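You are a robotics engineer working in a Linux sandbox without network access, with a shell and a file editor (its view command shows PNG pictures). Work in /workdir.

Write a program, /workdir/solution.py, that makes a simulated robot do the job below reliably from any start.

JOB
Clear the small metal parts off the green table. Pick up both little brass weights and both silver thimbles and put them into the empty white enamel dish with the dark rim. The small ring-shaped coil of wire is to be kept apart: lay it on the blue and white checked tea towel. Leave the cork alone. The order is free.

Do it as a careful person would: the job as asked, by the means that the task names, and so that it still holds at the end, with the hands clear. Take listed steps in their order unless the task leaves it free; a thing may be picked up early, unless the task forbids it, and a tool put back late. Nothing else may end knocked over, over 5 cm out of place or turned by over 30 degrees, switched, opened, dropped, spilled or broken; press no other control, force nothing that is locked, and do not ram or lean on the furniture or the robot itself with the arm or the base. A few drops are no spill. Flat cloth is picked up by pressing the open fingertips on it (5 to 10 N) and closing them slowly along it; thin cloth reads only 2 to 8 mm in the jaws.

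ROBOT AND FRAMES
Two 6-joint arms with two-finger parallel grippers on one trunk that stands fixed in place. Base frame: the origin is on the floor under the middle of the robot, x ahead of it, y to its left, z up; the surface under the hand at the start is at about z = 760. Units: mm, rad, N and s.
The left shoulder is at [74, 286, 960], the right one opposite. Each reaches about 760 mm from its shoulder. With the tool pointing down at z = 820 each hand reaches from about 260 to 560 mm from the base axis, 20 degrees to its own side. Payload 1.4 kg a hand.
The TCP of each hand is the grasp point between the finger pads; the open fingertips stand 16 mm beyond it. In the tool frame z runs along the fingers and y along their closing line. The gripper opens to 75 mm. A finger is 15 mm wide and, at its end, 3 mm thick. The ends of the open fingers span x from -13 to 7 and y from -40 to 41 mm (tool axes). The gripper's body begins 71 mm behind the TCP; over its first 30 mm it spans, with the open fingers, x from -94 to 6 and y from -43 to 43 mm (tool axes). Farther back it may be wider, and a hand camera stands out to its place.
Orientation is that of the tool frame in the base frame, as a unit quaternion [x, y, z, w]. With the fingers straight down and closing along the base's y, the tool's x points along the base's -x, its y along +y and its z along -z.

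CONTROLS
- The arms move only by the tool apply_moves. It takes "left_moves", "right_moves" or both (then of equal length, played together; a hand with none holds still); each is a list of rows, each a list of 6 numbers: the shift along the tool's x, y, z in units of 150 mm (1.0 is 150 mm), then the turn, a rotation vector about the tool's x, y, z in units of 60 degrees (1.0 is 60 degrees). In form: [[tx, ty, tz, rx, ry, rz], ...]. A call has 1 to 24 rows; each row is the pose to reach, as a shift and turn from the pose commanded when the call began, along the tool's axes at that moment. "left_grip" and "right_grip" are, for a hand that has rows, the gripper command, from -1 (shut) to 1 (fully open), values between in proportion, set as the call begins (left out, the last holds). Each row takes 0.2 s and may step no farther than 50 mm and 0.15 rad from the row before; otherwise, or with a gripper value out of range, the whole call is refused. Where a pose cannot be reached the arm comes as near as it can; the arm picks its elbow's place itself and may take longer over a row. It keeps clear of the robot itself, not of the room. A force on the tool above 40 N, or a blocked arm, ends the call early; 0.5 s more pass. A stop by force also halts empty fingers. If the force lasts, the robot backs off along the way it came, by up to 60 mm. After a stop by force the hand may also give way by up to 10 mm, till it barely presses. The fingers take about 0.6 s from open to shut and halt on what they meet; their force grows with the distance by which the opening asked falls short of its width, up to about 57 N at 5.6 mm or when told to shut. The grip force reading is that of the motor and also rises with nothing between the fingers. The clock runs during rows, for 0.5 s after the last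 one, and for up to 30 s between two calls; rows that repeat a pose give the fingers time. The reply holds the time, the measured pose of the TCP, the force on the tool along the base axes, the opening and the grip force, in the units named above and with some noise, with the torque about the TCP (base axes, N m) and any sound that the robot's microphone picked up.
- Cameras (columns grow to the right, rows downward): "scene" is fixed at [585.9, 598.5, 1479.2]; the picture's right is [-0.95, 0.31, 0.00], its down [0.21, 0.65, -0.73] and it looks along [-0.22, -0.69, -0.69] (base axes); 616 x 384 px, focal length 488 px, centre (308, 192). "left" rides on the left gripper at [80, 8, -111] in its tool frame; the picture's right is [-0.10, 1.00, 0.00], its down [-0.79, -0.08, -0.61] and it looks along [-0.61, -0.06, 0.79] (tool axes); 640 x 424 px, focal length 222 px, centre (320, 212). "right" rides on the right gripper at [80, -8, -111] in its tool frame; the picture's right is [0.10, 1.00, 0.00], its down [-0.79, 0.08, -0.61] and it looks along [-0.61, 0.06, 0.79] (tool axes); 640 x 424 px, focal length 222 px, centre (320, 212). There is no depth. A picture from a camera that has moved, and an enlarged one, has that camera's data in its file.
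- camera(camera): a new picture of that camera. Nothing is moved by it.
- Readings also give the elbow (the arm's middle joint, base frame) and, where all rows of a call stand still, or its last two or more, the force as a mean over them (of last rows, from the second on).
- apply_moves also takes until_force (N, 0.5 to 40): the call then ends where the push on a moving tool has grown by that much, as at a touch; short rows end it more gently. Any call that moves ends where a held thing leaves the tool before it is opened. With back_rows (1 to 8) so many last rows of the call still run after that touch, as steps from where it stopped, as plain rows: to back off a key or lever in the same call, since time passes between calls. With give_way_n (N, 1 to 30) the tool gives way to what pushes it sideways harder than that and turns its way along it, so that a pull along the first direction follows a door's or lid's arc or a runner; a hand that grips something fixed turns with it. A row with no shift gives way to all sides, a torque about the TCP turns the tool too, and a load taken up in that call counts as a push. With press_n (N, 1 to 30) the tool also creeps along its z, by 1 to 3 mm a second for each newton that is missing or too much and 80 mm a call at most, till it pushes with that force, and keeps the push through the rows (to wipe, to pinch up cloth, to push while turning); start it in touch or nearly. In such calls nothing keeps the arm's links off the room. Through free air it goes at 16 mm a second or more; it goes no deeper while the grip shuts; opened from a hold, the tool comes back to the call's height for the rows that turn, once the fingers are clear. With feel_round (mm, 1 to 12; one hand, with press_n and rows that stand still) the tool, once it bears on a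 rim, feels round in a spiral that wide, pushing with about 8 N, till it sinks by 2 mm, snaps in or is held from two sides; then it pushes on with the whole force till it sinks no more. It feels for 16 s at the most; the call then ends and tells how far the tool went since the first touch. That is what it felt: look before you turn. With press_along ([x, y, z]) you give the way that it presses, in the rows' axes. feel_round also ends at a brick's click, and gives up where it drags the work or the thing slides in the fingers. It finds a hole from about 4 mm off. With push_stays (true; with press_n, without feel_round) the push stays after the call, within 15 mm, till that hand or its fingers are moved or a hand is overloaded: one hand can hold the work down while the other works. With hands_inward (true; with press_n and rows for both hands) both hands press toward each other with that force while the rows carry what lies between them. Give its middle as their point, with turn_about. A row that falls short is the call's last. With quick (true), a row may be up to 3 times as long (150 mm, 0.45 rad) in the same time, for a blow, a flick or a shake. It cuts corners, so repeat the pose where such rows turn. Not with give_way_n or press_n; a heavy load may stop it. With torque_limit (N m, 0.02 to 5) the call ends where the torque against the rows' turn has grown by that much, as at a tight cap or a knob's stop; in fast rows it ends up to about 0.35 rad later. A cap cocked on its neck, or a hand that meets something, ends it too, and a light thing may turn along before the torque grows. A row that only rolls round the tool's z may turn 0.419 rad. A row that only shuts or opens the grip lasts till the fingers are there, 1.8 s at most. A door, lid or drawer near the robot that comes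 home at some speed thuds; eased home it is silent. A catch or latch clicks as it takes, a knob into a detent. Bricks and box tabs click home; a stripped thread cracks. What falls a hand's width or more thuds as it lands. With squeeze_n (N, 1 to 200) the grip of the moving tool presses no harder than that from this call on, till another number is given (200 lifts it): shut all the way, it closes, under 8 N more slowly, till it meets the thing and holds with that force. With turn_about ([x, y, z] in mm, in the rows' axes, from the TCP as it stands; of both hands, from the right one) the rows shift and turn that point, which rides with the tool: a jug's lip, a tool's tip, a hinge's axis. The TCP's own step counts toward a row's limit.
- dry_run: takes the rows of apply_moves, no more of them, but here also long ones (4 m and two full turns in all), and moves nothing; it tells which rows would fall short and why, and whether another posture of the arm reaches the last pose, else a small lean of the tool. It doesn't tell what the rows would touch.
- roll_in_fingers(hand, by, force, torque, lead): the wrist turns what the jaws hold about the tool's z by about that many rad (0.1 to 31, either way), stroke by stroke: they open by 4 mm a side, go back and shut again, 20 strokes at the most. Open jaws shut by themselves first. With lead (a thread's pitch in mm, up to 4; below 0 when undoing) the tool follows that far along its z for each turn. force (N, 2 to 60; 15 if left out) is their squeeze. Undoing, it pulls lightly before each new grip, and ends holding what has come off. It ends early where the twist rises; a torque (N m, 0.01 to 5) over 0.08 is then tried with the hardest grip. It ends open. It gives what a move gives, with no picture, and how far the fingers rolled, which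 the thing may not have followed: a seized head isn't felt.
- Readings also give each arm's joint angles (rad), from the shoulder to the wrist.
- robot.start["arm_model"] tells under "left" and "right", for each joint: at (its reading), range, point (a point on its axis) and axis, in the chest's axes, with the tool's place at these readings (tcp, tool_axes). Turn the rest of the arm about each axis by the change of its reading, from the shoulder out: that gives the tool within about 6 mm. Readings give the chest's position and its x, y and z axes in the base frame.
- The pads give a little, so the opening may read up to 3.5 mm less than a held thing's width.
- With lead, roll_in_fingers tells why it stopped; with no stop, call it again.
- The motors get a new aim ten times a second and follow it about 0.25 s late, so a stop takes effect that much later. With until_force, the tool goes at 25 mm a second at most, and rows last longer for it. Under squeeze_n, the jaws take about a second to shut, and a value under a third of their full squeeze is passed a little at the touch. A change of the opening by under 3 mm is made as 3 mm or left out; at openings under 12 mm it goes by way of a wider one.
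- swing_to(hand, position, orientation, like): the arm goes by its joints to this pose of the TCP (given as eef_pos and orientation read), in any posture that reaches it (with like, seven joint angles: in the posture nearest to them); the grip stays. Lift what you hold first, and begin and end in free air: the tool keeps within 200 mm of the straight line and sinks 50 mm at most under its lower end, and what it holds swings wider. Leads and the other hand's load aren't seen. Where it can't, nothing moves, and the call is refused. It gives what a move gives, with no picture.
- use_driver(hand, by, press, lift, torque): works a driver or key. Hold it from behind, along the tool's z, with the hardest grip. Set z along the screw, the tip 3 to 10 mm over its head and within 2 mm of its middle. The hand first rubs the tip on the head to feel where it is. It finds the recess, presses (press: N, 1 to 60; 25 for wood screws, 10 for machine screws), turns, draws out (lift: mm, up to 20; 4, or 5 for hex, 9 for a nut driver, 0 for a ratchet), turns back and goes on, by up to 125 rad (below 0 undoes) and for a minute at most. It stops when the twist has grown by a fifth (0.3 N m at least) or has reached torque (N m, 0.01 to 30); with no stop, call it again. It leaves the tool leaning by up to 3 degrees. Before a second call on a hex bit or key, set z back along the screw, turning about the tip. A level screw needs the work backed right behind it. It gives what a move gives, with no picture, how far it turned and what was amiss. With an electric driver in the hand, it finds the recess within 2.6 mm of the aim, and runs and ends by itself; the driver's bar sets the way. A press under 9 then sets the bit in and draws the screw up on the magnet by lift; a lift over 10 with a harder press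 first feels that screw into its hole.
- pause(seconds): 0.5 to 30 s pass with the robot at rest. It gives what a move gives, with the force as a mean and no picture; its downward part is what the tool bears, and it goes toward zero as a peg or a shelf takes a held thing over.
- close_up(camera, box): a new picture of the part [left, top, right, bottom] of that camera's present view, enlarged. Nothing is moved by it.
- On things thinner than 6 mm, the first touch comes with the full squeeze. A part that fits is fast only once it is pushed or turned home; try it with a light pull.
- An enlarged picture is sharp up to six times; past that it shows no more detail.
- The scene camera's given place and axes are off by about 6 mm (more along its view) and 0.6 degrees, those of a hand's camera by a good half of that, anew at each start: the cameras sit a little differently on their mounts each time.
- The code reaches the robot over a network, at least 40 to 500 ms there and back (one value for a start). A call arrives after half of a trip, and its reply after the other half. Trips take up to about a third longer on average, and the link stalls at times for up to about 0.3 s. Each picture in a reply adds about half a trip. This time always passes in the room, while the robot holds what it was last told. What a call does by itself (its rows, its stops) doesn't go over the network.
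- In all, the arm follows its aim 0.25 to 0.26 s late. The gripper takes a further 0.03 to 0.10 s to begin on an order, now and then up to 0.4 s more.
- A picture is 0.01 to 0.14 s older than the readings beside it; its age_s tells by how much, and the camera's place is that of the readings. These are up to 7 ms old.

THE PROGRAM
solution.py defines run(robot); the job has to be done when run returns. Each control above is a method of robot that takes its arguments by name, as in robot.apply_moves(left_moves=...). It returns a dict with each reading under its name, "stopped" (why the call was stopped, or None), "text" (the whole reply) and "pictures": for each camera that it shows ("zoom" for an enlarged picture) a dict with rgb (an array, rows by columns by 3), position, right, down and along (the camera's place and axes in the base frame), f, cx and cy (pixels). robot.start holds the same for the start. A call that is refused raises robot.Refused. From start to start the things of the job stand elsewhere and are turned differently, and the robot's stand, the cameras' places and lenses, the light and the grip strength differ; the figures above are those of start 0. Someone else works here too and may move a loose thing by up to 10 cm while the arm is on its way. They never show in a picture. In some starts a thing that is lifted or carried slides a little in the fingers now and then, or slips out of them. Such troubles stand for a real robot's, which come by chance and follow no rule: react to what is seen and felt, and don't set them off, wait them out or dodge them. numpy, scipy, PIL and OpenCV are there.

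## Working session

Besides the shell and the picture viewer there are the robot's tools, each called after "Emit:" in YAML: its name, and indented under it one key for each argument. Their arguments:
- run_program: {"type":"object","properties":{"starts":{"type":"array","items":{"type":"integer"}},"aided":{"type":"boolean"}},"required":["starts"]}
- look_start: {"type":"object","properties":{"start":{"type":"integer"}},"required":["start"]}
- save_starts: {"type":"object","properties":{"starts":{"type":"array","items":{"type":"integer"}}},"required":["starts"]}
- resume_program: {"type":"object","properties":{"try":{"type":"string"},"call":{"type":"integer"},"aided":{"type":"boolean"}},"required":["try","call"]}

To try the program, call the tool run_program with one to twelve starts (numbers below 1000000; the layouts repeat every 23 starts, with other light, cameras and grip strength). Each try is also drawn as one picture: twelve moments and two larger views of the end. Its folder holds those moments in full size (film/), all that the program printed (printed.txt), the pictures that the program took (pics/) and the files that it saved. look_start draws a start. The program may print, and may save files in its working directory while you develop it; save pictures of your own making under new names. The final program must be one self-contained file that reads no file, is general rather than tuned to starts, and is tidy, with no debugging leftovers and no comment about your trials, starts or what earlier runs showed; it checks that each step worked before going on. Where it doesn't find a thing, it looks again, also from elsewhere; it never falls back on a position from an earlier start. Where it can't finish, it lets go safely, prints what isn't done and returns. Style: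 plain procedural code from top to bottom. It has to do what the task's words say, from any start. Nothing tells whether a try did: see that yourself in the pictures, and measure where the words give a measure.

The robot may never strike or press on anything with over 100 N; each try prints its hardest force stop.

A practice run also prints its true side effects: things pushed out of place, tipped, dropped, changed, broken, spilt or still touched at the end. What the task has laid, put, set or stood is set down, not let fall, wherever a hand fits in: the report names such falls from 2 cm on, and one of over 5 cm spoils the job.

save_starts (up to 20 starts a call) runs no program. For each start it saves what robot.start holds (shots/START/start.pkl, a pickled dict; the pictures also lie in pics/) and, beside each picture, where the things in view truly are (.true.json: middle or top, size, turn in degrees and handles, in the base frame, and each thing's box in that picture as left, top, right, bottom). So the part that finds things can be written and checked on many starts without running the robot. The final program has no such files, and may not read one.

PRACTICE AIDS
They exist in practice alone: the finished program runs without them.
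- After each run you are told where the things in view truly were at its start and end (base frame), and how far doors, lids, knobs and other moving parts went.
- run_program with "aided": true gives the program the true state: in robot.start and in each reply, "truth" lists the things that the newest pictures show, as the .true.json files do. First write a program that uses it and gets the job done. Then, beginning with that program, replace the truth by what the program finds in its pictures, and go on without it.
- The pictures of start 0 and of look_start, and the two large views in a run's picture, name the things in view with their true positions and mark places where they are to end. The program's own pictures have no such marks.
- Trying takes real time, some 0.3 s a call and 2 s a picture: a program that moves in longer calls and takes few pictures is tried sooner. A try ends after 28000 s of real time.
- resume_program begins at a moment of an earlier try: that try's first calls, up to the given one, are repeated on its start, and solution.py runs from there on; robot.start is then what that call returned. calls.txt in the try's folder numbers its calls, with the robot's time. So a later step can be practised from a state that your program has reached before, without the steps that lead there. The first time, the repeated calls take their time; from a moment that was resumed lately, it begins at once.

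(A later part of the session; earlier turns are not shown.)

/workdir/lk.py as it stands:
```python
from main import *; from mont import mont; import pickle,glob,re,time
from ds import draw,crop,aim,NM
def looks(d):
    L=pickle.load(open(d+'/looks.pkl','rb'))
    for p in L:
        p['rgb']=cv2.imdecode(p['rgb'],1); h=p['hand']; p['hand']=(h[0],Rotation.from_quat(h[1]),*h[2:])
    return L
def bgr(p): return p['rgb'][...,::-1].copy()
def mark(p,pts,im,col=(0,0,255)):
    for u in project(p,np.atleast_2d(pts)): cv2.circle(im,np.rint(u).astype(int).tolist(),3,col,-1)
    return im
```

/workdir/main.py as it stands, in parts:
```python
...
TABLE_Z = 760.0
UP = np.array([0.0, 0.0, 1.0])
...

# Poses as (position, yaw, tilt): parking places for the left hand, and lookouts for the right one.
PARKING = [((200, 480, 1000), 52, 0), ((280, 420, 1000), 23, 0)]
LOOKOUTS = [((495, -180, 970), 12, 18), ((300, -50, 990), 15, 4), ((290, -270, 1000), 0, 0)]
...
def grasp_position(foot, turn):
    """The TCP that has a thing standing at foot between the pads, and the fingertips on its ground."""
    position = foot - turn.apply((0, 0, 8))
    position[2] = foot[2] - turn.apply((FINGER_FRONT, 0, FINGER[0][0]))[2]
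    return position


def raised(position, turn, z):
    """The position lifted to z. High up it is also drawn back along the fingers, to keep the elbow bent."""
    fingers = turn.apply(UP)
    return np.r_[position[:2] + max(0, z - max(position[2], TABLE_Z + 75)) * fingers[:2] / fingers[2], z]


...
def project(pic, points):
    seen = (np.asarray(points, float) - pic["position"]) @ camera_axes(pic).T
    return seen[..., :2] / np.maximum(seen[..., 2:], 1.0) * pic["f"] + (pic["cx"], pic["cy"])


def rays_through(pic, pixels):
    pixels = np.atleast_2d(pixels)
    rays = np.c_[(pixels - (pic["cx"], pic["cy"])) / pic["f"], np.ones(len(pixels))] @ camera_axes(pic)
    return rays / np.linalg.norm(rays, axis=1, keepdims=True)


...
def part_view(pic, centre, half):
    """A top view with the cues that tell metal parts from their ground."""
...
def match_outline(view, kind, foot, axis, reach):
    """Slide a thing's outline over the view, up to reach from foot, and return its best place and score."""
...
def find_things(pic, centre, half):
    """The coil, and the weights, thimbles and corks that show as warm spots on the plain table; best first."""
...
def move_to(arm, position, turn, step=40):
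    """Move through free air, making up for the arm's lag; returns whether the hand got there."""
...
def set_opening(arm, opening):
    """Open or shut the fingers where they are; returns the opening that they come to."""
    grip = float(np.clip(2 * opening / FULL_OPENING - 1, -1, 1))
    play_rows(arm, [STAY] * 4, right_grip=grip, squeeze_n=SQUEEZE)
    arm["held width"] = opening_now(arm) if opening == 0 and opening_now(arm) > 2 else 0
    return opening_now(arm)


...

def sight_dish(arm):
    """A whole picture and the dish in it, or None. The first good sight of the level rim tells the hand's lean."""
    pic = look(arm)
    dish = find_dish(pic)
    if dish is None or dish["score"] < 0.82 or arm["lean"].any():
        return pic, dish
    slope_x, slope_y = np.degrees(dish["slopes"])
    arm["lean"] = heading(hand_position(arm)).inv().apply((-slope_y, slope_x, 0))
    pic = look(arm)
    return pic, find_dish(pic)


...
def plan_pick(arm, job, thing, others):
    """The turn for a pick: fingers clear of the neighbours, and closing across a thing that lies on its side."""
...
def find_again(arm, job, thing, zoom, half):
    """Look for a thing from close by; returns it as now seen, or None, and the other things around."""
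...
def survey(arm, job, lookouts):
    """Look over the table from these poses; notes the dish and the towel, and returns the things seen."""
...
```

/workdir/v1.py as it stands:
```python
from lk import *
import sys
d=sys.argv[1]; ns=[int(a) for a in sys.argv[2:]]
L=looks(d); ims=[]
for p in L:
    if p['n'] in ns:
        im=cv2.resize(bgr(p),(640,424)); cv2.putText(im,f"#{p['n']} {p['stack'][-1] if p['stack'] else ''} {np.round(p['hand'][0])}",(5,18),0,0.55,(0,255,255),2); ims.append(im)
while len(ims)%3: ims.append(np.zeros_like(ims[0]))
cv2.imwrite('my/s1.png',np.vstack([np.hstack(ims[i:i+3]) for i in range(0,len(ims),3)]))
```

```bash
cd /workdir && grep -v dry runs/020_start54/notes.txt | grep -v plan_pick | cut -c1-190 | sed -n 8,175p
```

```text
 #16 dish (array([ 605., -229.,  758.]), 1.0) lean [2.3 2.2 0. ]
 #16 find_towel -> [(412,49,760) 84.38]
#18 survey -> [<small weight (312,-135) 0.99> <large weight (293,-202) 0.97> <thimble (397,-198) 0.84> <thimble (418,-313) 0.80> <coil (450,-133) 0.79> <thimble (329,-5) 0.47 ax[0. 1. 0.]>]
#18 left_to_do -> [<thimble (418,-313) 0.80> <thimble (397,-198) 0.84> <small weight (312,-135) 0.99> <large weight (293,-202) 0.97> <coil (450,-133) 0.79>]
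#18 left_to_do -> [<thimble (418,-313) 0.80> <thimble (397,-198) 0.84> <small weight (312,-135) 0.99> <large weight (293,-202) 0.97> <coil (450,-133) 0.79>]
#18 >> pick_up   <thimble (418,-313) 0.80>
 #21 update_dish -> None
 #22 find_again -> [<thimble (420,-318) 0.76> [<thimble (399,-203) 0.82>]]
 #26 find_again -> [<thimble (420,-317) 0.73> []]
  #34 touch_down (418,-317,777) -> -0.81 off [0.4 0.4] 5.7 10.8 7.4 5.6 5.1 5.7 9.1 -0.3
  #35 match_outline <thimble (418,-316) 0.44> hand (418,-317,778)
 #35 straddle -> True
 #36 grip 16.3
#38 pick_up -> <thimble (420,-317) 0.73>
#38 >> put_in_dish   <thimble (420,-317) 0.73>
 #39 plan_dish_place -> [(619,-242,770) Y6T25]
 #43 grip 0.0
 #45 plan_dish_place -> [(619,-242,770) Y6T25]
#47 >> pick_up   <thimble (615,-241) 0.73>
 #50 update_dish -> (5,-3,-8)
  #51 find_in_dish -> [<thimble (617,-192) 0.57>]
 #51 find_again -> [<thimble (617,-192) 0.57> []]
  #56 find_in_dish -> [<thimble (616,-196) 0.73 ax[-1.   0.3  0. ]>]
 #56 find_again -> [<thimble (616,-196) 0.73 ax[-1.   0.3  0. ]> []]
  #65 touch_down (614,-201,778) -> 5.35 off [ 2.9 -0.2] 8.7 9.9 9.2 4.7 5.7 5.1 1.6 3.0 -0.3
  #66 match_outline <thimble (599,-213) 0.00 ax[-1.   0.3  0. ]> hand (617,-201,781)
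 #66 straddle -> False
 #72 update_dish -> (0,1,1)
  #73 find_in_dish -> [<thimble (618,-192) 0.55> <thimble (576,-233) 0.41 ax[-0. -1.  0.]>]
 #73 find_again -> [<thimble (618,-192) 0.55> []]
  #78 find_in_dish -> [<thimble (616,-197) 0.73 ax[-1.   0.3  0. ]>]
 #78 find_again -> [<thimble (616,-197) 0.73 ax[-1.   0.3  0. ]> []]
  #87 touch_down (614,-203,779) -> 4.60 off [3.8 1.3] 9.9 8.8 8.7 6.8 4.4 5.2 3.5 1.5 -0.2
  #88 match_outline <thimble (604,-186) 0.00 ax[-1.   0.3  0. ]> hand (618,-201,781)
 #88 straddle -> False
 #94 update_dish -> (0,0,-0)
  #95 find_in_dish -> [<thimble (617,-191) 0.60 ax[-1.   0.3  0. ]> <thimble (576,-234) 0.40 ax[-0. -1.  0.]>]
 #95 find_again -> [<thimble (617,-191) 0.60 ax[-1.   0.3  0. ]> []]
  #99 find_in_dish -> [<thimble (618,-191) 0.65 ax[-1.   0.3  0. ]>]
 #99 find_again -> [<thimble (618,-191) 0.65 ax[-1.   0.3  0. ]> []]
  #108 touch_down (614,-190,780) -> 5.14 off [ 2.5 -2.3] 11.8 4.5 9.2 5.5 5.1 1.8 7.1 1.2 -0.1
  #109 match_outline <thimble (624,-197) 0.36 ax[-1.   0.3  0. ]> hand (617,-193,791)
 #109 straddle -> True
 #110 grip 16.7
#112 pick_up -> <thimble (618,-191) 0.65 ax[-1.   0.3  0. ]>
#112 >> put_in_dish   <thimble (618,-191) 0.65 ax[-1.   0.3  0. ]>
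 #113 plan_dish_place -> [(624,-244,763) Y6T25]
 #116 update_dish -> (2,8,0)
 #126 touch_down (623,-237,780) -> 1.48 off [3.3 1.5] 8.5 6.9 14.7 3.5 5.8 8.8 3.7 2.7 5.0 0.1
 #131 update_dish -> (-1,-1,2)
 #132 identify <thimble (622,-236) 0.66 ax[-1.  0.  0.]>
#132 >> pick_up   <thimble (397,-198) 0.84>
 #135 update_dish -> None
 #136 find_again -> [<thimble (401,-193) 0.79> [<small weight (314,-143) 0.78> <coil (448,-141) 0.71>]]
 #141 find_again -> [<thimble (399,-194) 0.75> []]
  #149 touch_down (397,-194,777) -> -0.51 off [-0.2  0.4] 10.4 9.5 7.9 6.3 3.9 5.1 8.8 -0.3
  #150 match_outline <thimble (398,-195) 0.57> hand (397,-194,779)
 #150 straddle -> True
 #151 grip 16.3
#153 pick_up -> <thimble (399,-194) 0.75>
#153 >> put_in_dish   <thimble (399,-194) 0.75>
 #154 plan_dish_place -> [(620,-199,764) Y10T26]
 #157 grip 0.0
 #159 plan_dish_place -> [(620,-199,764) Y10T26]
#161 >> pick_up   <thimble (505,-197) 0.75>
 #165 update_dish -> (-1,-0,-2)
  #166 find_in_dish -> [<thimble (620,-234) 0.57>]
 #166 find_again -> [<thimble (528,-191) 0.61> [<coil (454,-141) 0.83>]]
 #170 find_again -> [<small weight (537,-188) 0.58 ax[ 0.3 -1.   0. ]> []]
  #180 touch_down (535,-188,777) -> 6.49 off [ 1.6 -0.6] 10.7 3.0 4.2 15.2 4.9 1.7 2.0 4.7 0.2 -0.1
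  #181 match_outline <small weight (528,-190) 0.20 ax[ 0.3 -1.   0. ]> hand (537,-189,786)
 #181 straddle -> False
 #187 update_dish -> (23,-0,4)
  #188 find_in_dish -> [<thimble (603,-239) 0.46 ax[-0.6  0.8  0. ]>]
 #188 find_again -> [<thimble (533,-187) 0.57 ax[1.  0.3 0. ]> [<coil (458,-141) 0.83>]]
 #192 find_again -> [<thimble (530,-190) 0.57> []]
  #201 touch_down (528,-190,777) -> 6.85 off [0.4 0.8] 14.4 3.4 8.7 5.7 4.8 6.1 4.6 0.7 -0.2
  #202 match_outline <thimble (518,-195) 0.44> hand (529,-190,786)
  #213 touch_down (520,-194,777) -> -0.58 off [ 1.1 -0.8] 2.2 3.6 9.7 1.5 2.8 2.9 4.6 7.4 -0.3
  #214 match_outline <thimble (527,-191) 0.63> hand (522,-195,779)
  #224 touch_down (524,-192,777) -> -0.68 off [ 0.9 -0.4] -7.7 8.7 6.9 5.1 6.0 4.2 8.0 -0.1
  #225 match_outline <thimble (527,-190) 0.55> hand (525,-193,779)
 #225 straddle -> True
 #226 grip 17.1
#228 pick_up -> <thimble (530,-190) 0.57>
#228 >> put_in_dish   <thimble (530,-190) 0.57>
 #229 plan_dish_place -> [(642,-200,767) Y10T30]
 #233 update_dish -> (1,-2,-3)
 #242 touch_down (639,-202,781) -> 1.09 off [ 4.  -0.2] 14.0 5.7 6.4 11.4 6.3 7.9 5.9 6.6 -0.3
 #247 update_dish -> (0,1,1)
 #248 identify <thimble (652,-205) 0.61>
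#248 >> pick_up   <small weight (312,-135) 0.99>
 #252 find_again -> [<small weight (313,-138) 0.86> [<large weight (295,-205) 1.01>]]
 #256 find_again -> [<small weight (313,-138) 0.95> []]
  #264 touch_down (312,-139,777) -> 0.58 off [-0.1  0.5] 9.6 10.3 8.0 5.5 5.2 5.3 6.5 -0.2
  #265 match_outline <small weight (311,-139) 0.86> hand (312,-139,780)
 #265 straddle -> True
 #266 grip 13.3
#268 pick_up -> <small weight (313,-138) 0.95>
#268 >> put_in_dish   <small weight (313,-138) 0.95>
 #269 plan_dish_place -> [(621,-242,765) Y6T25]
 #273 update_dish -> (-0,-1,-2)
 #282 touch_down (617,-244,781) -> 16.03 off [4.6 1.5] 14.3 9.6 3.6 15.3 2.1 0.4 -0.2 0.6 0.1
 #283 plan_dish_place -> [(615,-206,763) Y10T25]
 #288 grip 0.0
 #290 plan_dish_place -> [(615,-206,763) Y10T25]
#292 >> pick_up   <small weight (617,-208) 0.95>
 #295 update_dish -> (0,3,2)
  #296 find_in_dish -> [<small weight (658,-200) 0.74 ax[0.8 0.6 0. ]> <thimble (656,-245) 0.57 ax[1. 0. 0.]> <thimble (623,-232) 0.49>]
 #296 find_again -> [<small weight (658,-200) 0.74 ax[0.8 0.6 0. ]> []]
  #301 find_in_dish -> [<small weight (662,-199) 0.88 ax[-0.8 -0.6  0. ]> <thimble (652,-245) 0.55 ax[-0.6  0.8  0. ]>]
 #301 find_again -> [<small weight (662,-199) 0.88 ax[-0.8 -0.6  0. ]> []]
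  #309 touch_down (659,-202,782) -> 1.84 off [4.9 1. ] 11.0 9.6 8.0 3.8 3.3 12.2 1.9 -0.5
  #310 match_outline <small weight (663,-201) 0.89 ax[-0.8 -0.6  0. ]> hand (664,-201,786)
  #322 touch_down (659,-204,782) -> 1.26 off [5.  0.7] -2.8 -0.9 7.4 12.1 2.2 4.6 6.2 2.5 -0.3
  #323 match_outline <small weight (664,-201) 0.88 ax[-0.8 -0.6  0. ]> hand (664,-203,786)
  #335 touch_down (660,-204,782) -> 1.28 off [5.2 0. ] -11.4 5.7 20.2 0.6 3.4 2.9 4.9 6.4 -0.4
  #336 match_outline <small weight (665,-201) 0.89 ax[-0.8 -0.6  0. ]> hand (665,-204,786)
 #336 straddle -> True
 #337 grip 13.3
#339 pick_up -> <small weight (662,-199) 0.88 ax[-0.8 -0.6  0. ]>
#339 >> put_in_dish   <small weight (662,-199) 0.88 ax[-0.8 -0.6  0. ]>
 #340 plan_dish_place -> [(616,-203,765) Y10T25]
 #342 update_dish -> (7,2,-0)
 #346 touch_down (619,-201,782) -> -0.02 off [2.3 0.3] 0.5 2.5 53.0 -0.6
 #351 update_dish -> (-0,-0,-0)
 #352 identify <small weight (620,-202) 0.78>
#352 >> pick_up   <large weight (293,-202) 0.97>
 #356 find_again -> [<large weight (295,-208) 0.93> []]
 #361 find_again -> [<large weight (295,-209) 0.94> []]
  #369 touch_down (293,-210,777) -> -0.01 off [0.5 0. ] 9.9 9.7 8.7 5.4 4.9 5.0 7.3 -0.2
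  #370 match_outline <large weight (293,-209) 0.82> hand (294,-210,779)
 #370 straddle -> True
 #371 grip 18.6
#373 pick_up -> <large weight (295,-209) 0.94>
#373 >> put_in_dish   <large weight (295,-209) 0.94>
 #374 plan_dish_place -> [(634,-182,764) Y52T36]
 #378 update_dish -> (-2,-2,2)
 #387 touch_down (629,-188,784) -> 2.85 off [5.6 0.1] 13.9 5.5 10.1 1.2 7.4 5.4 6.7 3.0 -0.5
 #392 update_dish -> (-1,4,2)
 #393 identify <large weight (639,-181) 0.78>
#393 >> pick_up   <coil (450,-133) 0.79>
 #396 update_dish -> (-7,10,-1)
 #397 find_again -> [<coil (452,-132) 0.82> []]
 #402 find_again -> [<coil (453,-134) 0.79> []]
  #410 touch_down (452,-134,777) -> -0.11 off [0.5 1. ] 9.5 9.2 7.0 6.2 5.2 4.7 7.9 -0.3
  #411 match_outline <coil (449,-152) 0.24> hand (452,-133,778)
 #411 straddle -> False
 #416 update_dish -> None
 #417 find_again -> [None []]
#417 pick_up -> None
#417 >> survey  
 #420 dish (array([ 637., -214.,  761.]), 0.94) lean [2.3 2.2 0. ]
 #420 find_towel -> [(425,71,760) 79.92]
 #424 dish None lean [2.3 2.2 0. ]
 #424 find_towel -> [(432,51,760) 77.74]
 #428 dish (array([ 634., -213.,  755.]), 0.67) lean [2.3 2.2 0. ]
 #428 find_towel -> [(413,50,760) 85.00]
#430 survey -> [<coil (359,-157) 0.82> <large weight (778,-146) 0.67 ax[0. 1. 0.]> <thimble (329,-5) 0.48 ax[0. 1. 0.]>]
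#430 >> count_in_dish  
 #432 update_dish -> (0,1,-0)
 #433 find_in_dish -> [<large weight (637,-179) 0.92> <small weight (617,-201) 0.72> <thimble (670,-201) 0.55 ax[ 0.8 -0.6  0. ]> <thimble (627,-228) 0.52 ax[-1.   0.3  0. ]>]
#433 left_to_do -> [<coil (359,-157) 0.82>]
#433 left_to_do -> [<coil (359,-157) 0.82>]
#433 >> pick_up   <coil (359,-157) 0.82>
 #436 find_again -> [<coil (354,-162) 0.80> []]
 #441 find_again -> [<coil (355,-160) 0.78> []]
  #449 touch_down (354,-161,777) -> -0.12 off [0.4 0.5] 11.1 10.6 6.3 6.6 4.8 5.5 6.7 -0.2
```

```bash
cd /workdir && grep -v dry runs/020_start22/notes.txt | grep -v plan_pick | cut -c1-200 | sed -n 11,175p | grep -vE 'update_dish|plan_dish' ; python v1.py runs/020_start54 56 66 109 170 181 202
```

```text
#18 left_to_do -> [<small weight (400,-157) 0.80> <thimble (426,-271) 0.67> <large weight (347,-82) 0.93> <thimble (351,-195) 0.78> <coil (504,-90) 0.73>]
#18 left_to_do -> [<small weight (400,-157) 0.80> <thimble (426,-271) 0.67> <large weight (347,-82) 0.93> <thimble (351,-195) 0.78> <coil (504,-90) 0.73>]
#18 >> pick_up   <small weight (400,-157) 0.80>
 #22 find_again -> [<small weight (404,-148) 0.84> [<thimble (356,-186) 0.81> <large weight (351,-74) 0.79> <thimble (431,-259) 0.75>]]
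 #27 find_again -> [<small weight (403,-147) 0.86> []]
  #35 touch_down (401,-147,777) -> -0.27 off [0.4 0.6] 7.7 10.3 8.0 7.0 5.0 4.9 8.4 -0.2
  #36 match_outline <small weight (402,-147) 0.83> hand (402,-147,774)
 #36 straddle -> True
 #37 grip 13.5
#39 pick_up -> <small weight (403,-147) 0.86>
#39 >> put_in_dish   <small weight (403,-147) 0.86>
 #44 grip 0.0
#46 >> pick_up   <small weight (656,-135) 0.86>
  #51 find_in_dish -> [<small weight (635,-150) 0.69 ax[-1.  0.  0.]>]
 #51 find_again -> [<small weight (635,-150) 0.69 ax[-1.  0.  0.]> []]
  #56 find_in_dish -> [<small weight (636,-149) 0.72 ax[-1.  0.  0.]>]
 #56 find_again -> [<small weight (636,-149) 0.72 ax[-1.  0.  0.]> []]
  #65 touch_down (631,-148,781) -> 1.36 off [6.4 5.1] 5.8 10.4 7.5 7.4 7.0 5.7 0.9 8.1 -0.3
  #66 match_outline <small weight (652,-148) -0.18 ax[-1.  0.  0.]> hand (638,-143,773)
 #66 straddle -> False
  #73 find_in_dish -> [<small weight (628,-155) 0.83 ax[-1.  0.  0.]>]
 #73 find_again -> [<small weight (628,-155) 0.83 ax[-1.  0.  0.]> []]
  #78 find_in_dish -> [<small weight (627,-155) 0.71 ax[-1.  0.  0.]>]
 #78 find_again -> [<small weight (627,-155) 0.71 ax[-1.  0.  0.]> []]
  #87 touch_down (622,-154,783) -> 1.76 off [9.7 4.7] 6.3 11.6 10.8 6.0 6.5 5.6 1.7 7.2 -0.1
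  #88 match_outline <small weight (643,-170) -0.20 ax[-1.  0.  0.]> hand (632,-150,775)
 #88 straddle -> False
  #94 find_in_dish -> [<small weight (622,-158) 0.79 ax[-1.  0.  0.]>]
 #94 find_again -> [<small weight (622,-158) 0.79 ax[-1.  0.  0.]> []]
  #99 find_in_dish -> [<small weight (622,-160) 0.72 ax[1. 0. 0.]>]
 #99 find_again -> [<small weight (622,-160) 0.72 ax[1. 0. 0.]> []]
  #108 touch_down (618,-160,783) -> 2.31 off [8.4 4.4] 2.8 13.3 8.7 7.5 2.5 5.4 5.3 5.1 -0.1
  #109 match_outline <small weight (638,-176) -0.19 ax[1. 0. 0.]> hand (626,-156,776)
 #109 straddle -> False
#111 pick_up -> None
#111 >> pick_up   <thimble (426,-271) 0.67>
 #114 find_again -> [<thimble (438,-257) 0.71> [<thimble (363,-184) 0.75>]]
 #118 find_again -> [<thimble (436,-254) 0.69> []]
  #127 touch_down (435,-254,777) -> 0.10 off [-0.7  0.6] 9.2 6.4 9.8 8.7 4.4 4.7 6.1 5.1 -0.1
  #128 match_outline <thimble (434,-255) 0.53> hand (434,-253,775)
 #128 straddle -> True
 #129 grip 16.5
#131 pick_up -> <thimble (436,-254) 0.69>
#131 >> put_in_dish   <thimble (436,-254) 0.69>
 #146 touch_down (646,-147,779) -> 2.05 off [5.8 2.5] 10.6 8.9 11.2 5.6 7.8 5.2 4.7 7.4 -0.3
 #152 identify <thimble (662,-141) 0.79>
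#152 >> pick_up   <large weight (347,-82) 0.93>
 #155 find_again -> [<large weight (348,-79) 0.90> [<thimble (352,-191) 0.65>]]
 #159 find_again -> [<large weight (346,-79) 0.96> []]
  #168 touch_down (345,-80,777) -> -0.43 off [1.5 0.1] 8.5 10.9 10.4 6.5 5.7 4.9 5.7 5.3 -0.1
  #169 match_outline <large weight (346,-79) 0.85> hand (346,-80,774)
 #169 straddle -> True
 #170 grip 18.6
#172 pick_up -> <large weight (346,-79) 0.96>
#172 >> put_in_dish   <large weight (346,-79) 0.96>
 #176 grip 0.0
#180 >> pick_up   <large weight (490,-92) 0.96>
 #185 find_again -> [None [<coil (501,-103) 0.71>]]
#185 pick_up -> None
#185 >> pick_up   <thimble (351,-195) 0.78>
 #188 find_again -> [<thimble (357,-190) 0.76> []]
 #193 find_again -> [None []]
 #197 find_again -> [<thimble (337,-284) 0.80> []]
 #202 find_again -> [<thimble (342,-283) 0.65> []]
  #210 touch_down (341,-283,777) -> 0.47 off [ 0.5 -1. ] 10.8 9.6 7.8 7.5 5.0 4.9 8.4 -0.0
  #211 match_outline <thimble (338,-282) 0.50> hand (341,-284,775)
  #220 touch_down (338,-282,777) -> 0.53 off [ 0.9 -0.2] 0.1 6.5 5.8 4.7 5.3 5.1 -0.1
  #221 match_outline <thimble (339,-282) 0.53> hand (339,-283,775)
 #221 straddle -> True
 #222 grip 16.5
#224 pick_up -> <thimble (342,-283) 0.65>
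#224 >> put_in_dish   <thimble (342,-283) 0.65>
 #245 touch_down (633,-110,779) -> 2.71 off [6.2 1.8] 4.7 13.8 6.6 9.4 6.6 8.2 6.2 2.3 -0.5
 #251 identify <thimble (650,-107) 0.56>
#251 >> pick_up   <coil (504,-90) 0.73>
 #256 find_again -> [<coil (500,-92) 0.73> []]
 #260 find_again -> [<coil (501,-92) 0.72> []]
  #269 touch_down (498,-92,777) -> 0.70 off [ 1.3 -0.3] 7.9 9.2 9.9 5.8 4.1 5.2 4.1 6.7 -0.2
  #270 match_outline <coil (505,-93) 0.59> hand (500,-92,774)
 #270 straddle -> True
 #271 grip 52.8
#273 pick_up -> <coil (501,-92) 0.72>
#273 >> lay_on_towel  
 #276 grip 0.0
#279 >> pick_up   <coil (442,75) 0.72>
 #282 find_again -> [<coil (452,69) 0.72> []]
 #287 find_again -> [<coil (454,70) 0.71> []]
  #296 touch_down (451,68,777) -> 1.31 off [2.2 1.8] 5.2 8.7 9.0 8.0 4.4 6.0 4.5 4.7 -0.2
  #297 match_outline <coil (459,75) 0.58> hand (453,70,773)
  #307 touch_down (454,71,777) -> 1.15 off [2.5 3. ] -13.2 9.8 7.9 5.8 4.9 6.6 6.3 -0.1
  #308 match_outline <coil (458,75) 0.55> hand (457,74,773)
 #308 straddle -> True
 #309 grip 52.8
#311 pick_up -> <coil (454,70) 0.71>
#311 >> lay_on_towel  
 #314 check_towel -> [(428,89,760) 80.17]
 #318 touch_down (425,87,777) -> 1.64 off [7.7 2.7] 7.1 0.2 48.8 0.1
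 #323 match_outline <coil (435,94) 0.74> hand (414,71,869)
#323 >> survey  
 #327 dish (array([ 628., -143.,  764.]), 1.0) lean [-2.2 -3.4  0. ]
 #327 find_towel -> [(399,77,760) 56.55]
 #332 dish None lean [-2.2 -3.4  0. ]
 #332 find_towel -> [(402,56,760) 51.98]
 #336 dish None lean [-2.2 -3.4  0. ]
 #336 find_towel -> [(444,174,760) 61.00]
#338 survey -> [<large weight (505,-88) 0.88> <coil (447,91) 0.68> <thimble (360,79) 0.46 ax[ 1.  -0.3  0. ]>]
#338 >> count_in_dish  
 #342 find_in_dish -> [<small weight (614,-161) 0.73> <thimble (660,-144) 0.70> <thimble (650,-107) 0.63>]
#342 left_to_do -> [<large weight (505,-88) 0.88>]
#342 left_to_do -> [<large weight (505,-88) 0.88>]
#342 >> pick_up   <large weight (505,-88) 0.88>
 #346 find_again -> [<large weight (499,-87) 0.90> []]
 #350 find_again -> [<large weight (497,-91) 0.94> []]
  #359 touch_down (496,-93,777) -> -0.75 off [ 1.7 -0.3] 12.2 1.8 5.4 6.7 5.6 5.7 6.1 5.1 -0.2
  #360 match_outline <large weight (497,-91) 0.82> hand (498,-93,774)
 #360 straddle -> True
 #361 grip 18.6
#363 pick_up -> <large weight (497,-91) 0.94>
#363 >> put_in_dish   <large weight (497,-91) 0.94>
 #378 touch_down (627,-137,774) -> 4.73 off [6.6 2. ] 4.7 11.6 9.7 9.8 8.8 5.0 3.6 4.4 4.1 -0.2
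 #384 identify <large weight (643,-128) 0.80 ax[0.6 0.8 0. ]>
#384 >> survey  
 #387 dish (array([ 627., -141.,  764.]), 1.0) lean [-2.2 -3.4  0. ]
 #387 find_towel -> [(396,78,760) 55.95]
 #391 dish None lean [-2.2 -3.4  0. ]
 #391 find_towel -> [(401,61,760) 55.38]
 #395 dish None lean [-2.2 -3.4  0. ]
 #395 find_towel -> [(443,171,760) 60.00]
#397 survey -> [<coil (446,92) 0.69>]
#397 >> count_in_dish  
 #401 find_in_dish -> [<large weight (645,-124) 0.84> <small weight (614,-161) 0.74> <thimble (661,-145) 0.71> <thimble (650,-107) 0.45>]
#401 left_to_do -> []
#403 END clock 463.7 cpu 90 max force (15, 75, 0.97)
```

View /workdir/my/s1.png

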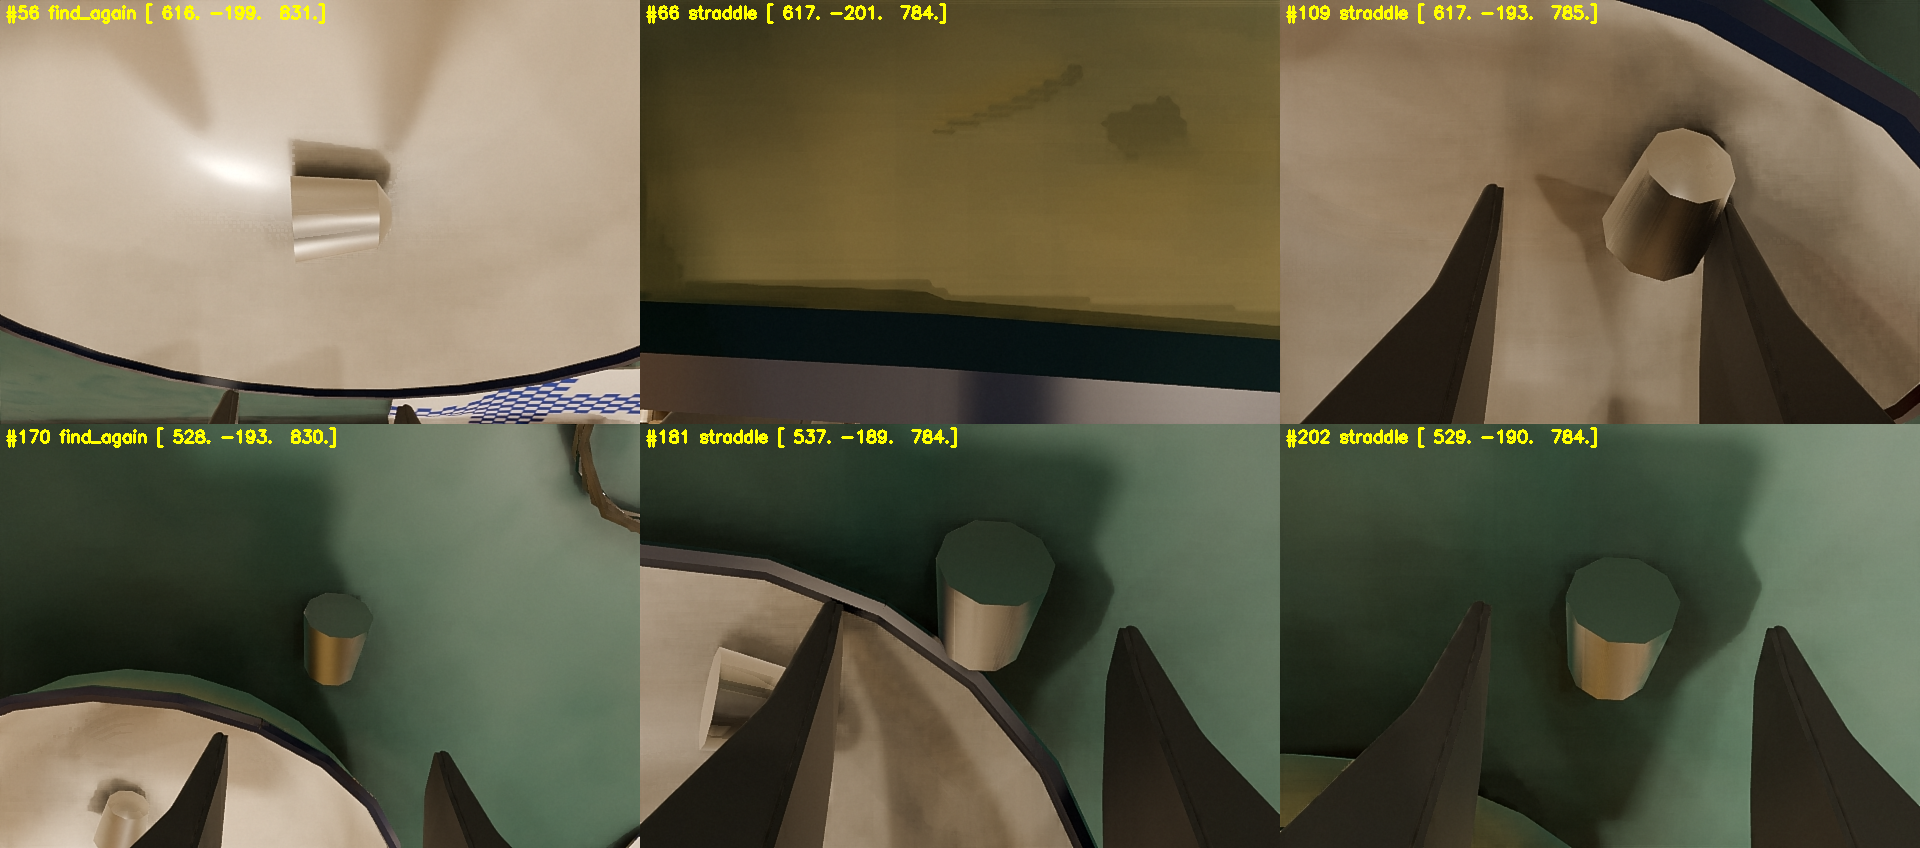

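```bash
cd /workdir && python v1.py runs/020_start22 282 287 297 308 314 323; python - <<'E'
from lk import *
for p in looks('runs/020_start22'):
    if 265<p['n']<330: print(p['n'],p['hand'][0].round(),round(p['hand'][2],1),[(t['centre'],t.get('tilt')) for t in (p['truth'] or []) if 'coil' in t['name']])
E
sed -n 272,324p runs/020_start22/calls.txt | tr '\n' ';'
```

```text
270 [500. -92. 778.] 75.0 [([501.0, -86.0, 765.0], 1)]
282 [427.  58. 874.] 0.0 [([452.0, 83.0, 765.0], 1)]
287 [451.  68. 829.] 75.0 [([452.0, 83.0, 765.0], 1)]
297 [453.  70. 779.] 75.0 [([454.0, 84.0, 765.0], 1)]
308 [457.  74. 779.] 75.0 [([454.0, 85.0, 765.0], 1)]
314 [437.  74. 835.] 52.8 [([437.0, 82.0, 820.0], 2)]
323 [414.  71. 874.] 65.7 [([430.0, 100.0, 765.0], 1)]
327 [ 494. -180.  971.] 74.7 [([430.0, 100.0, 765.0], 1)]
328 [ 494. -180.  971.] 74.7 [([430.0, 100.0, 765.0], 1)]
329 [ 494. -180.  971.] 74.7 [([430.0, 100.0, 765.0], 1)]
272 301.7 s apply_moves;273 302.7 s apply_moves;274 304.9 s apply_moves;275 306.3 s apply_moves;276 310.9 s apply_moves;277 312.5 s pause;278 313.3 s apply_moves;279 314.1 s apply_moves;280 314.2 s dry_run;281 315.1 s apply_moves;282 315.2 s close_up;283 315.6 s dry_run;284 316.8 s apply_moves;285 317.7 s apply_moves;286 319.7 s apply_moves;287 319.8 s close_up;288 320.7 s apply_moves;289 321.5 s apply_moves;290 322.3 s apply_moves;291 323.1 s apply_moves;292 323.9 s apply_moves;293 324.7 s apply_moves;294 325.5 s apply_moves;295 328.1 s apply_moves;296 328.9 s apply_moves;297 329.0 s close_up;298 330.1 s apply_moves;299 331.1 s apply_moves;300 331.9 s apply_moves;301 332.7 s apply_moves;302 333.5 s apply_moves;303 334.3 s apply_moves;304 335.1 s apply_moves;305 335.9 s apply_moves;306 338.7 s apply_moves;307 339.5 s apply_moves;308 339.6 s close_up;309 342.3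 s apply_moves;310 343.7 s apply_moves;311 344.9 s apply_moves;312 345.7 s apply_moves;313 346.5 s apply_moves;314 346.6 s camera;315 347.6 s apply_moves;316 348.4 s apply_moves;317 353.8 s apply_moves;318 354.6 s apply_moves;319 355.4 s apply_moves;320 357.0 s apply_moves;321 359.1 s apply_moves;322 360.1 s apply_moves;323 360.2 s close_up;324 361.9 s apply_moves;
```

View /workdir/my/s1.png

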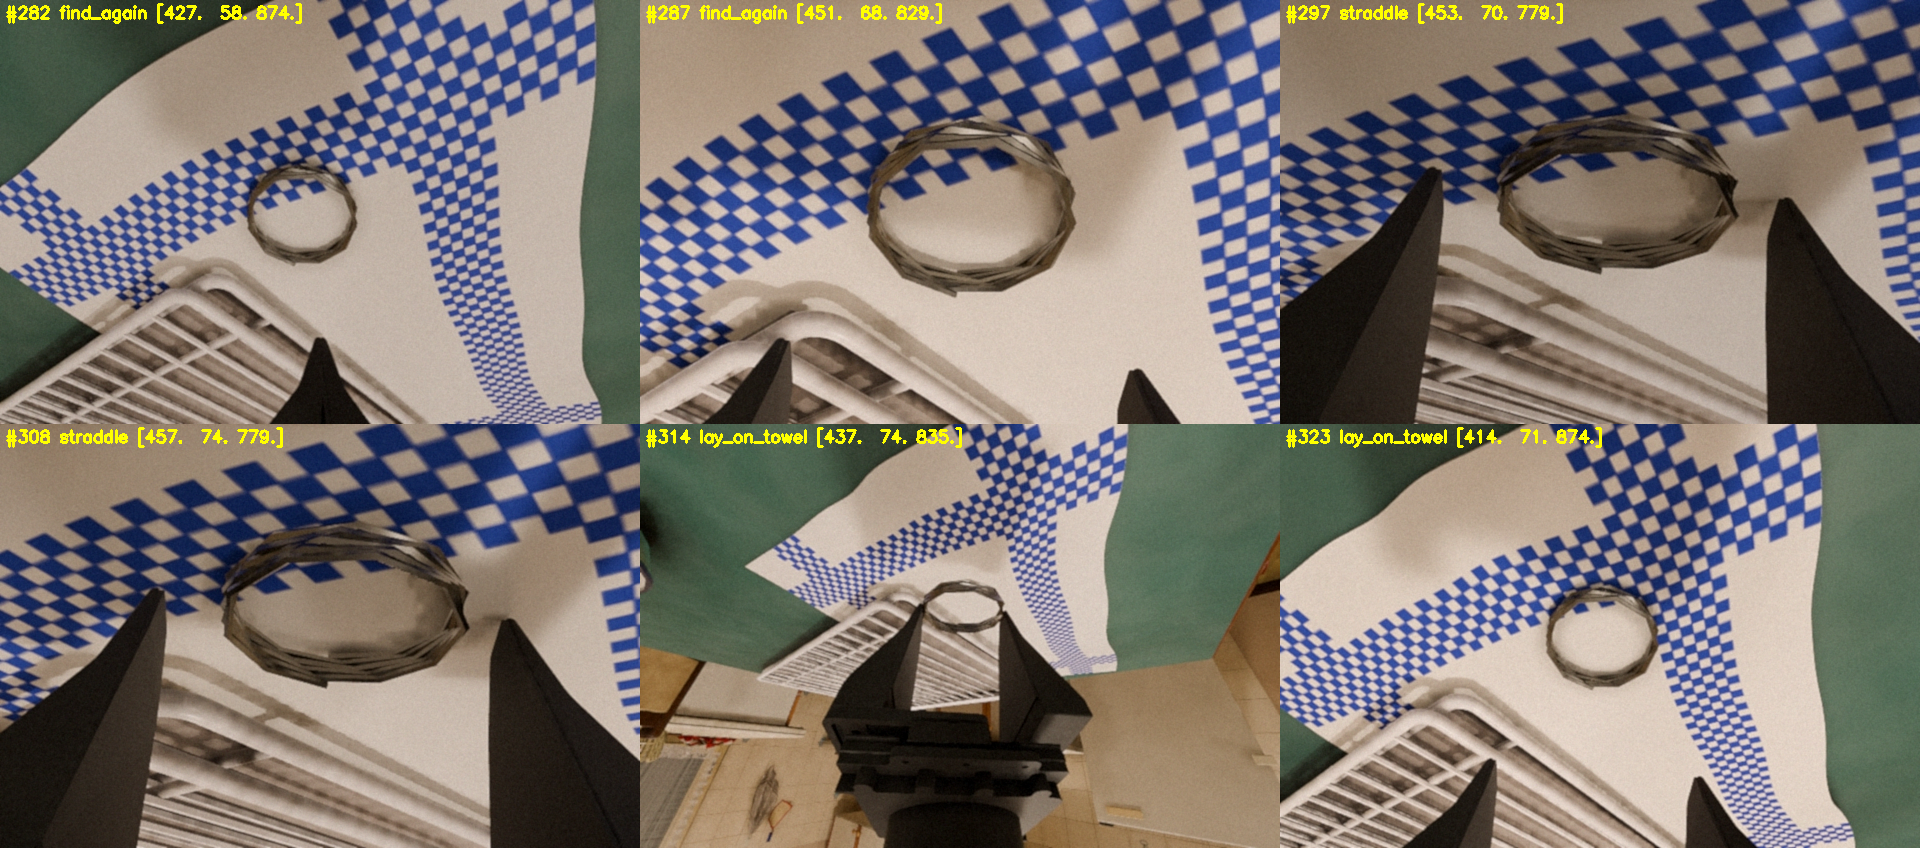

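```bash
cd /workdir && cat > t22.py <<'E'
from lk import *
import main
from multiprocessing import Pool
def one(d):
    out=[]
    L=looks(d); whole=None
    for p in L:
        if p['stack'][-2:]==['survey','sight_dish']: whole=p; k=0; continue
        if p['stack'][-1]=='survey':
            ray=rays_through(whole,((180,106),(460,106))[k])[0]; k+=1
            c=p['position']+ray*(760-p['position'][2])/ray[2]
            if p['hand'][0][0]<450: continue
            for t in find_things(p,c,240):
                if t['foot'][0]>690 and t['kind']!='coil':
                    u=project(p,t['foot']+10*UP).astype(int)
                    im=cv2.copyMakeBorder(bgr(p),40,40,40,40,0)[u[1]:u[1]+80,u[0]:u[0]+80]
                    if im.shape[:2]!=(80,80): continue
                    v=part_view(p,c,240)
                    ck=match_outline(v,'cork',t['foot'],UP,10)['score']
                    out.append((d[5:],p['n'],t,ck,cv2.resize(im,(160,160))))
    return out
R=sum(Pool(4).map(one,sorted(glob.glob('runs/01[78]_*')+glob.glob('runs/020*'))),[])
ims=[]
for d,n,t,ck,im in R:
    cv2.putText(im,f"{t['kind'][:7]} {t['score']:.2f}{'' if t['axis'][2] else 'L'}",(2,12),0,0.45,(0,255,255),1); cv2.putText(im,f"{d[-2:]}#{n} ck{ck:.2f}",(2,155),0,0.45,(0,255,255),1); ims.append(im)
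print(len(ims)); ims=ims[:60]
while len(ims)%10: ims.append(ims[0]*0)
cv2.imwrite('my/s1.png',np.vstack([np.hstack(ims[i:i+10]) for i in range(0,len(ims),10)]))
E
time python t22.py
```

```text
multiprocessing.pool.RemoteTraceback: 
"""
Traceback (most recent call last):
  File "/workdir/t22.py", line 10, in one
    ray=rays_through(whole,((180,106),(460,106))[k])[0]; k+=1
                                                 ^
UnboundLocalError: cannot access local variable 'k' where it is not associated with a value
"""

The above exception was the direct cause of the following exception:

Traceback (most recent call last):
  File "/workdir/t22.py", line 22, in <module>
    R=sum(Pool(4).map(one,sorted(glob.glob('runs/01[78]_*')+glob.glob('runs/020*'))),[])
          ~~~~~~~~~~~^^^^^^^^^^^^^^^^^^^^^^^^^^^^^^^^^^^^^^^^^^^^^^^^^^^^^^^^^^^^^^^
UnboundLocalError: cannot access local variable 'k' where it is not associated with a value

real	0m2.332s
user	0m3.863s
sys	0m0.313s
```

View /workdir/my/s1.png

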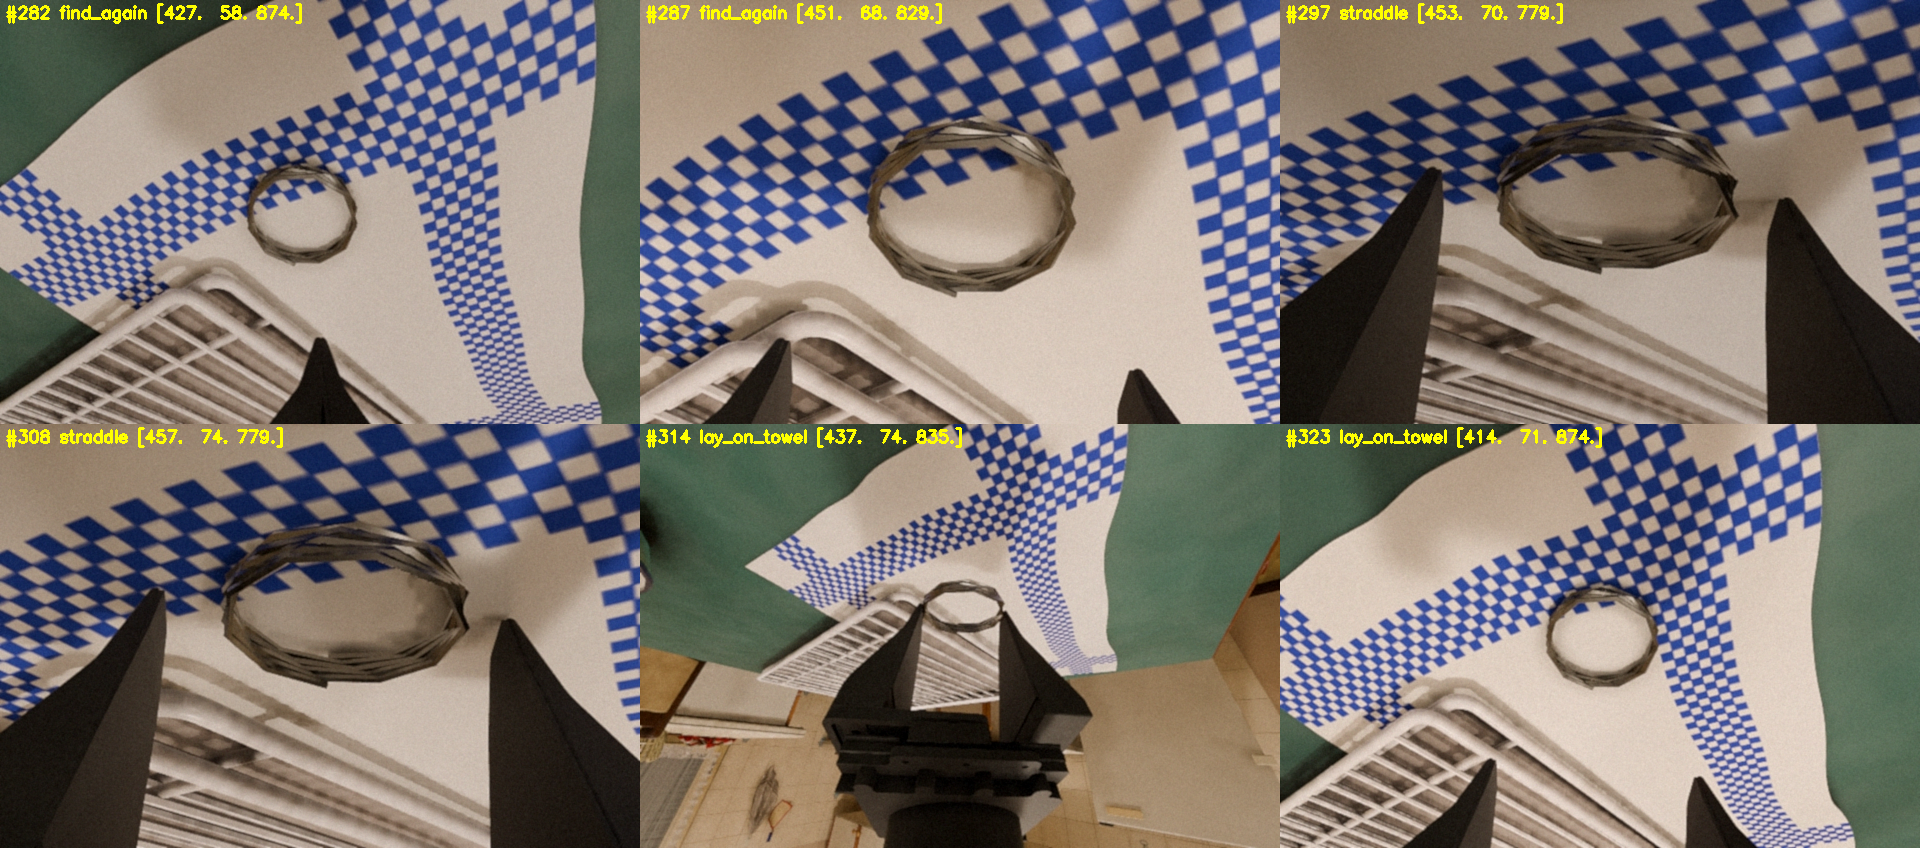

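```bash
cd /workdir && sed -i "s/if p\['stack'\]\[-1\]=='survey':/if p['stack'][-1]=='survey' and p['f']<500:/; s/if p\['hand'\]\[0\]\[0\]<450: continue//" t22.py && sed -i "s/t\['foot'\]\[0\]>690/(t['foot'][0]>690 or t['kind']=='cork')/" t22.py && time python t22.py
```

```text
26
real	5m23.249s
user	10m36.606s
sys	0m4.102s
```

View /workdir/my/s1.png

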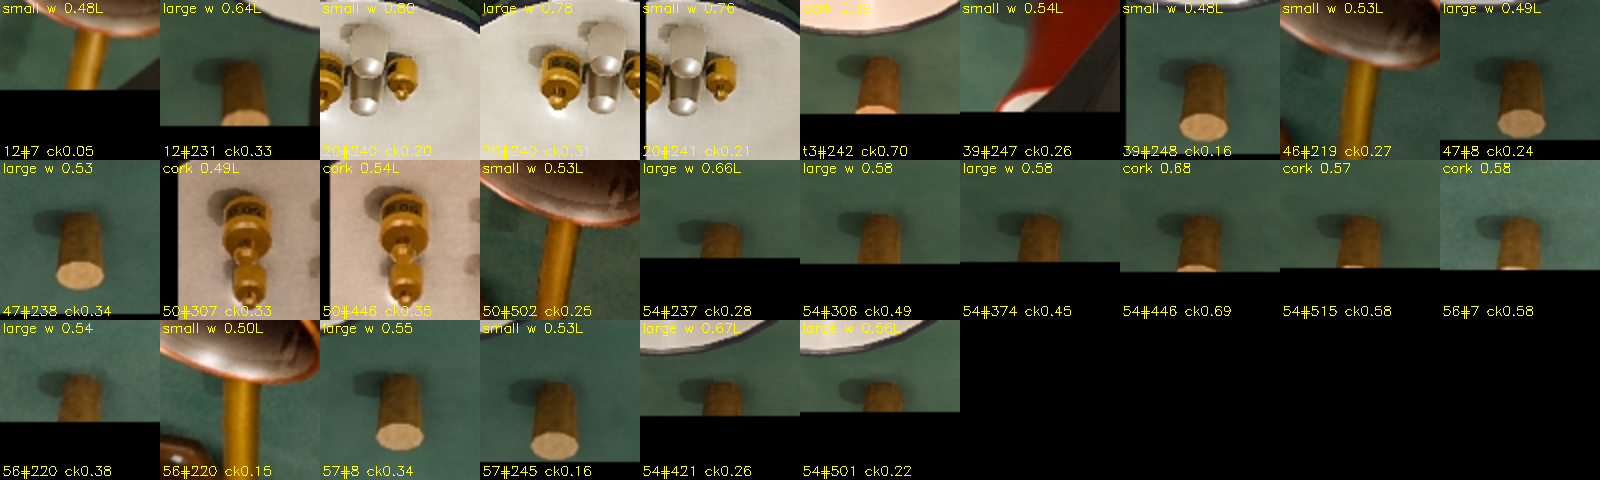

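```bash
cd /workdir && cat > devcork.py <<'E'


def clear_table(arm, job):
    survey(arm, job, LOOKOUTS[:2])
    t=[t for t in arm["robot"].camera(camera='scene')['truth'] if t['name']=='cork']
    print(t)
    foot=np.array(t[0]['centre'][:2]+[760.]) if t else np.array([730.,-100,760])
    thing={"kind":"large weight","foot":foot,"axis":UP,"score":0.7}
    turn=plan_pick(arm,job,thing,[])
    if turn is None: return
    move_to(arm, raised(grasp_position(foot, turn), turn, TABLE_Z + 117), turn)
    find_again(arm, job, thing, 2, 130)
    move_to(arm, grasp_position(foot, turn) + 62 * UP, turn, step=25)
    set_opening(arm,44)
    find_again(arm, job, thing, 3, 55)
E
cat main.py devcork.py devtail.py > solution.py
```

```text
(no output)
```

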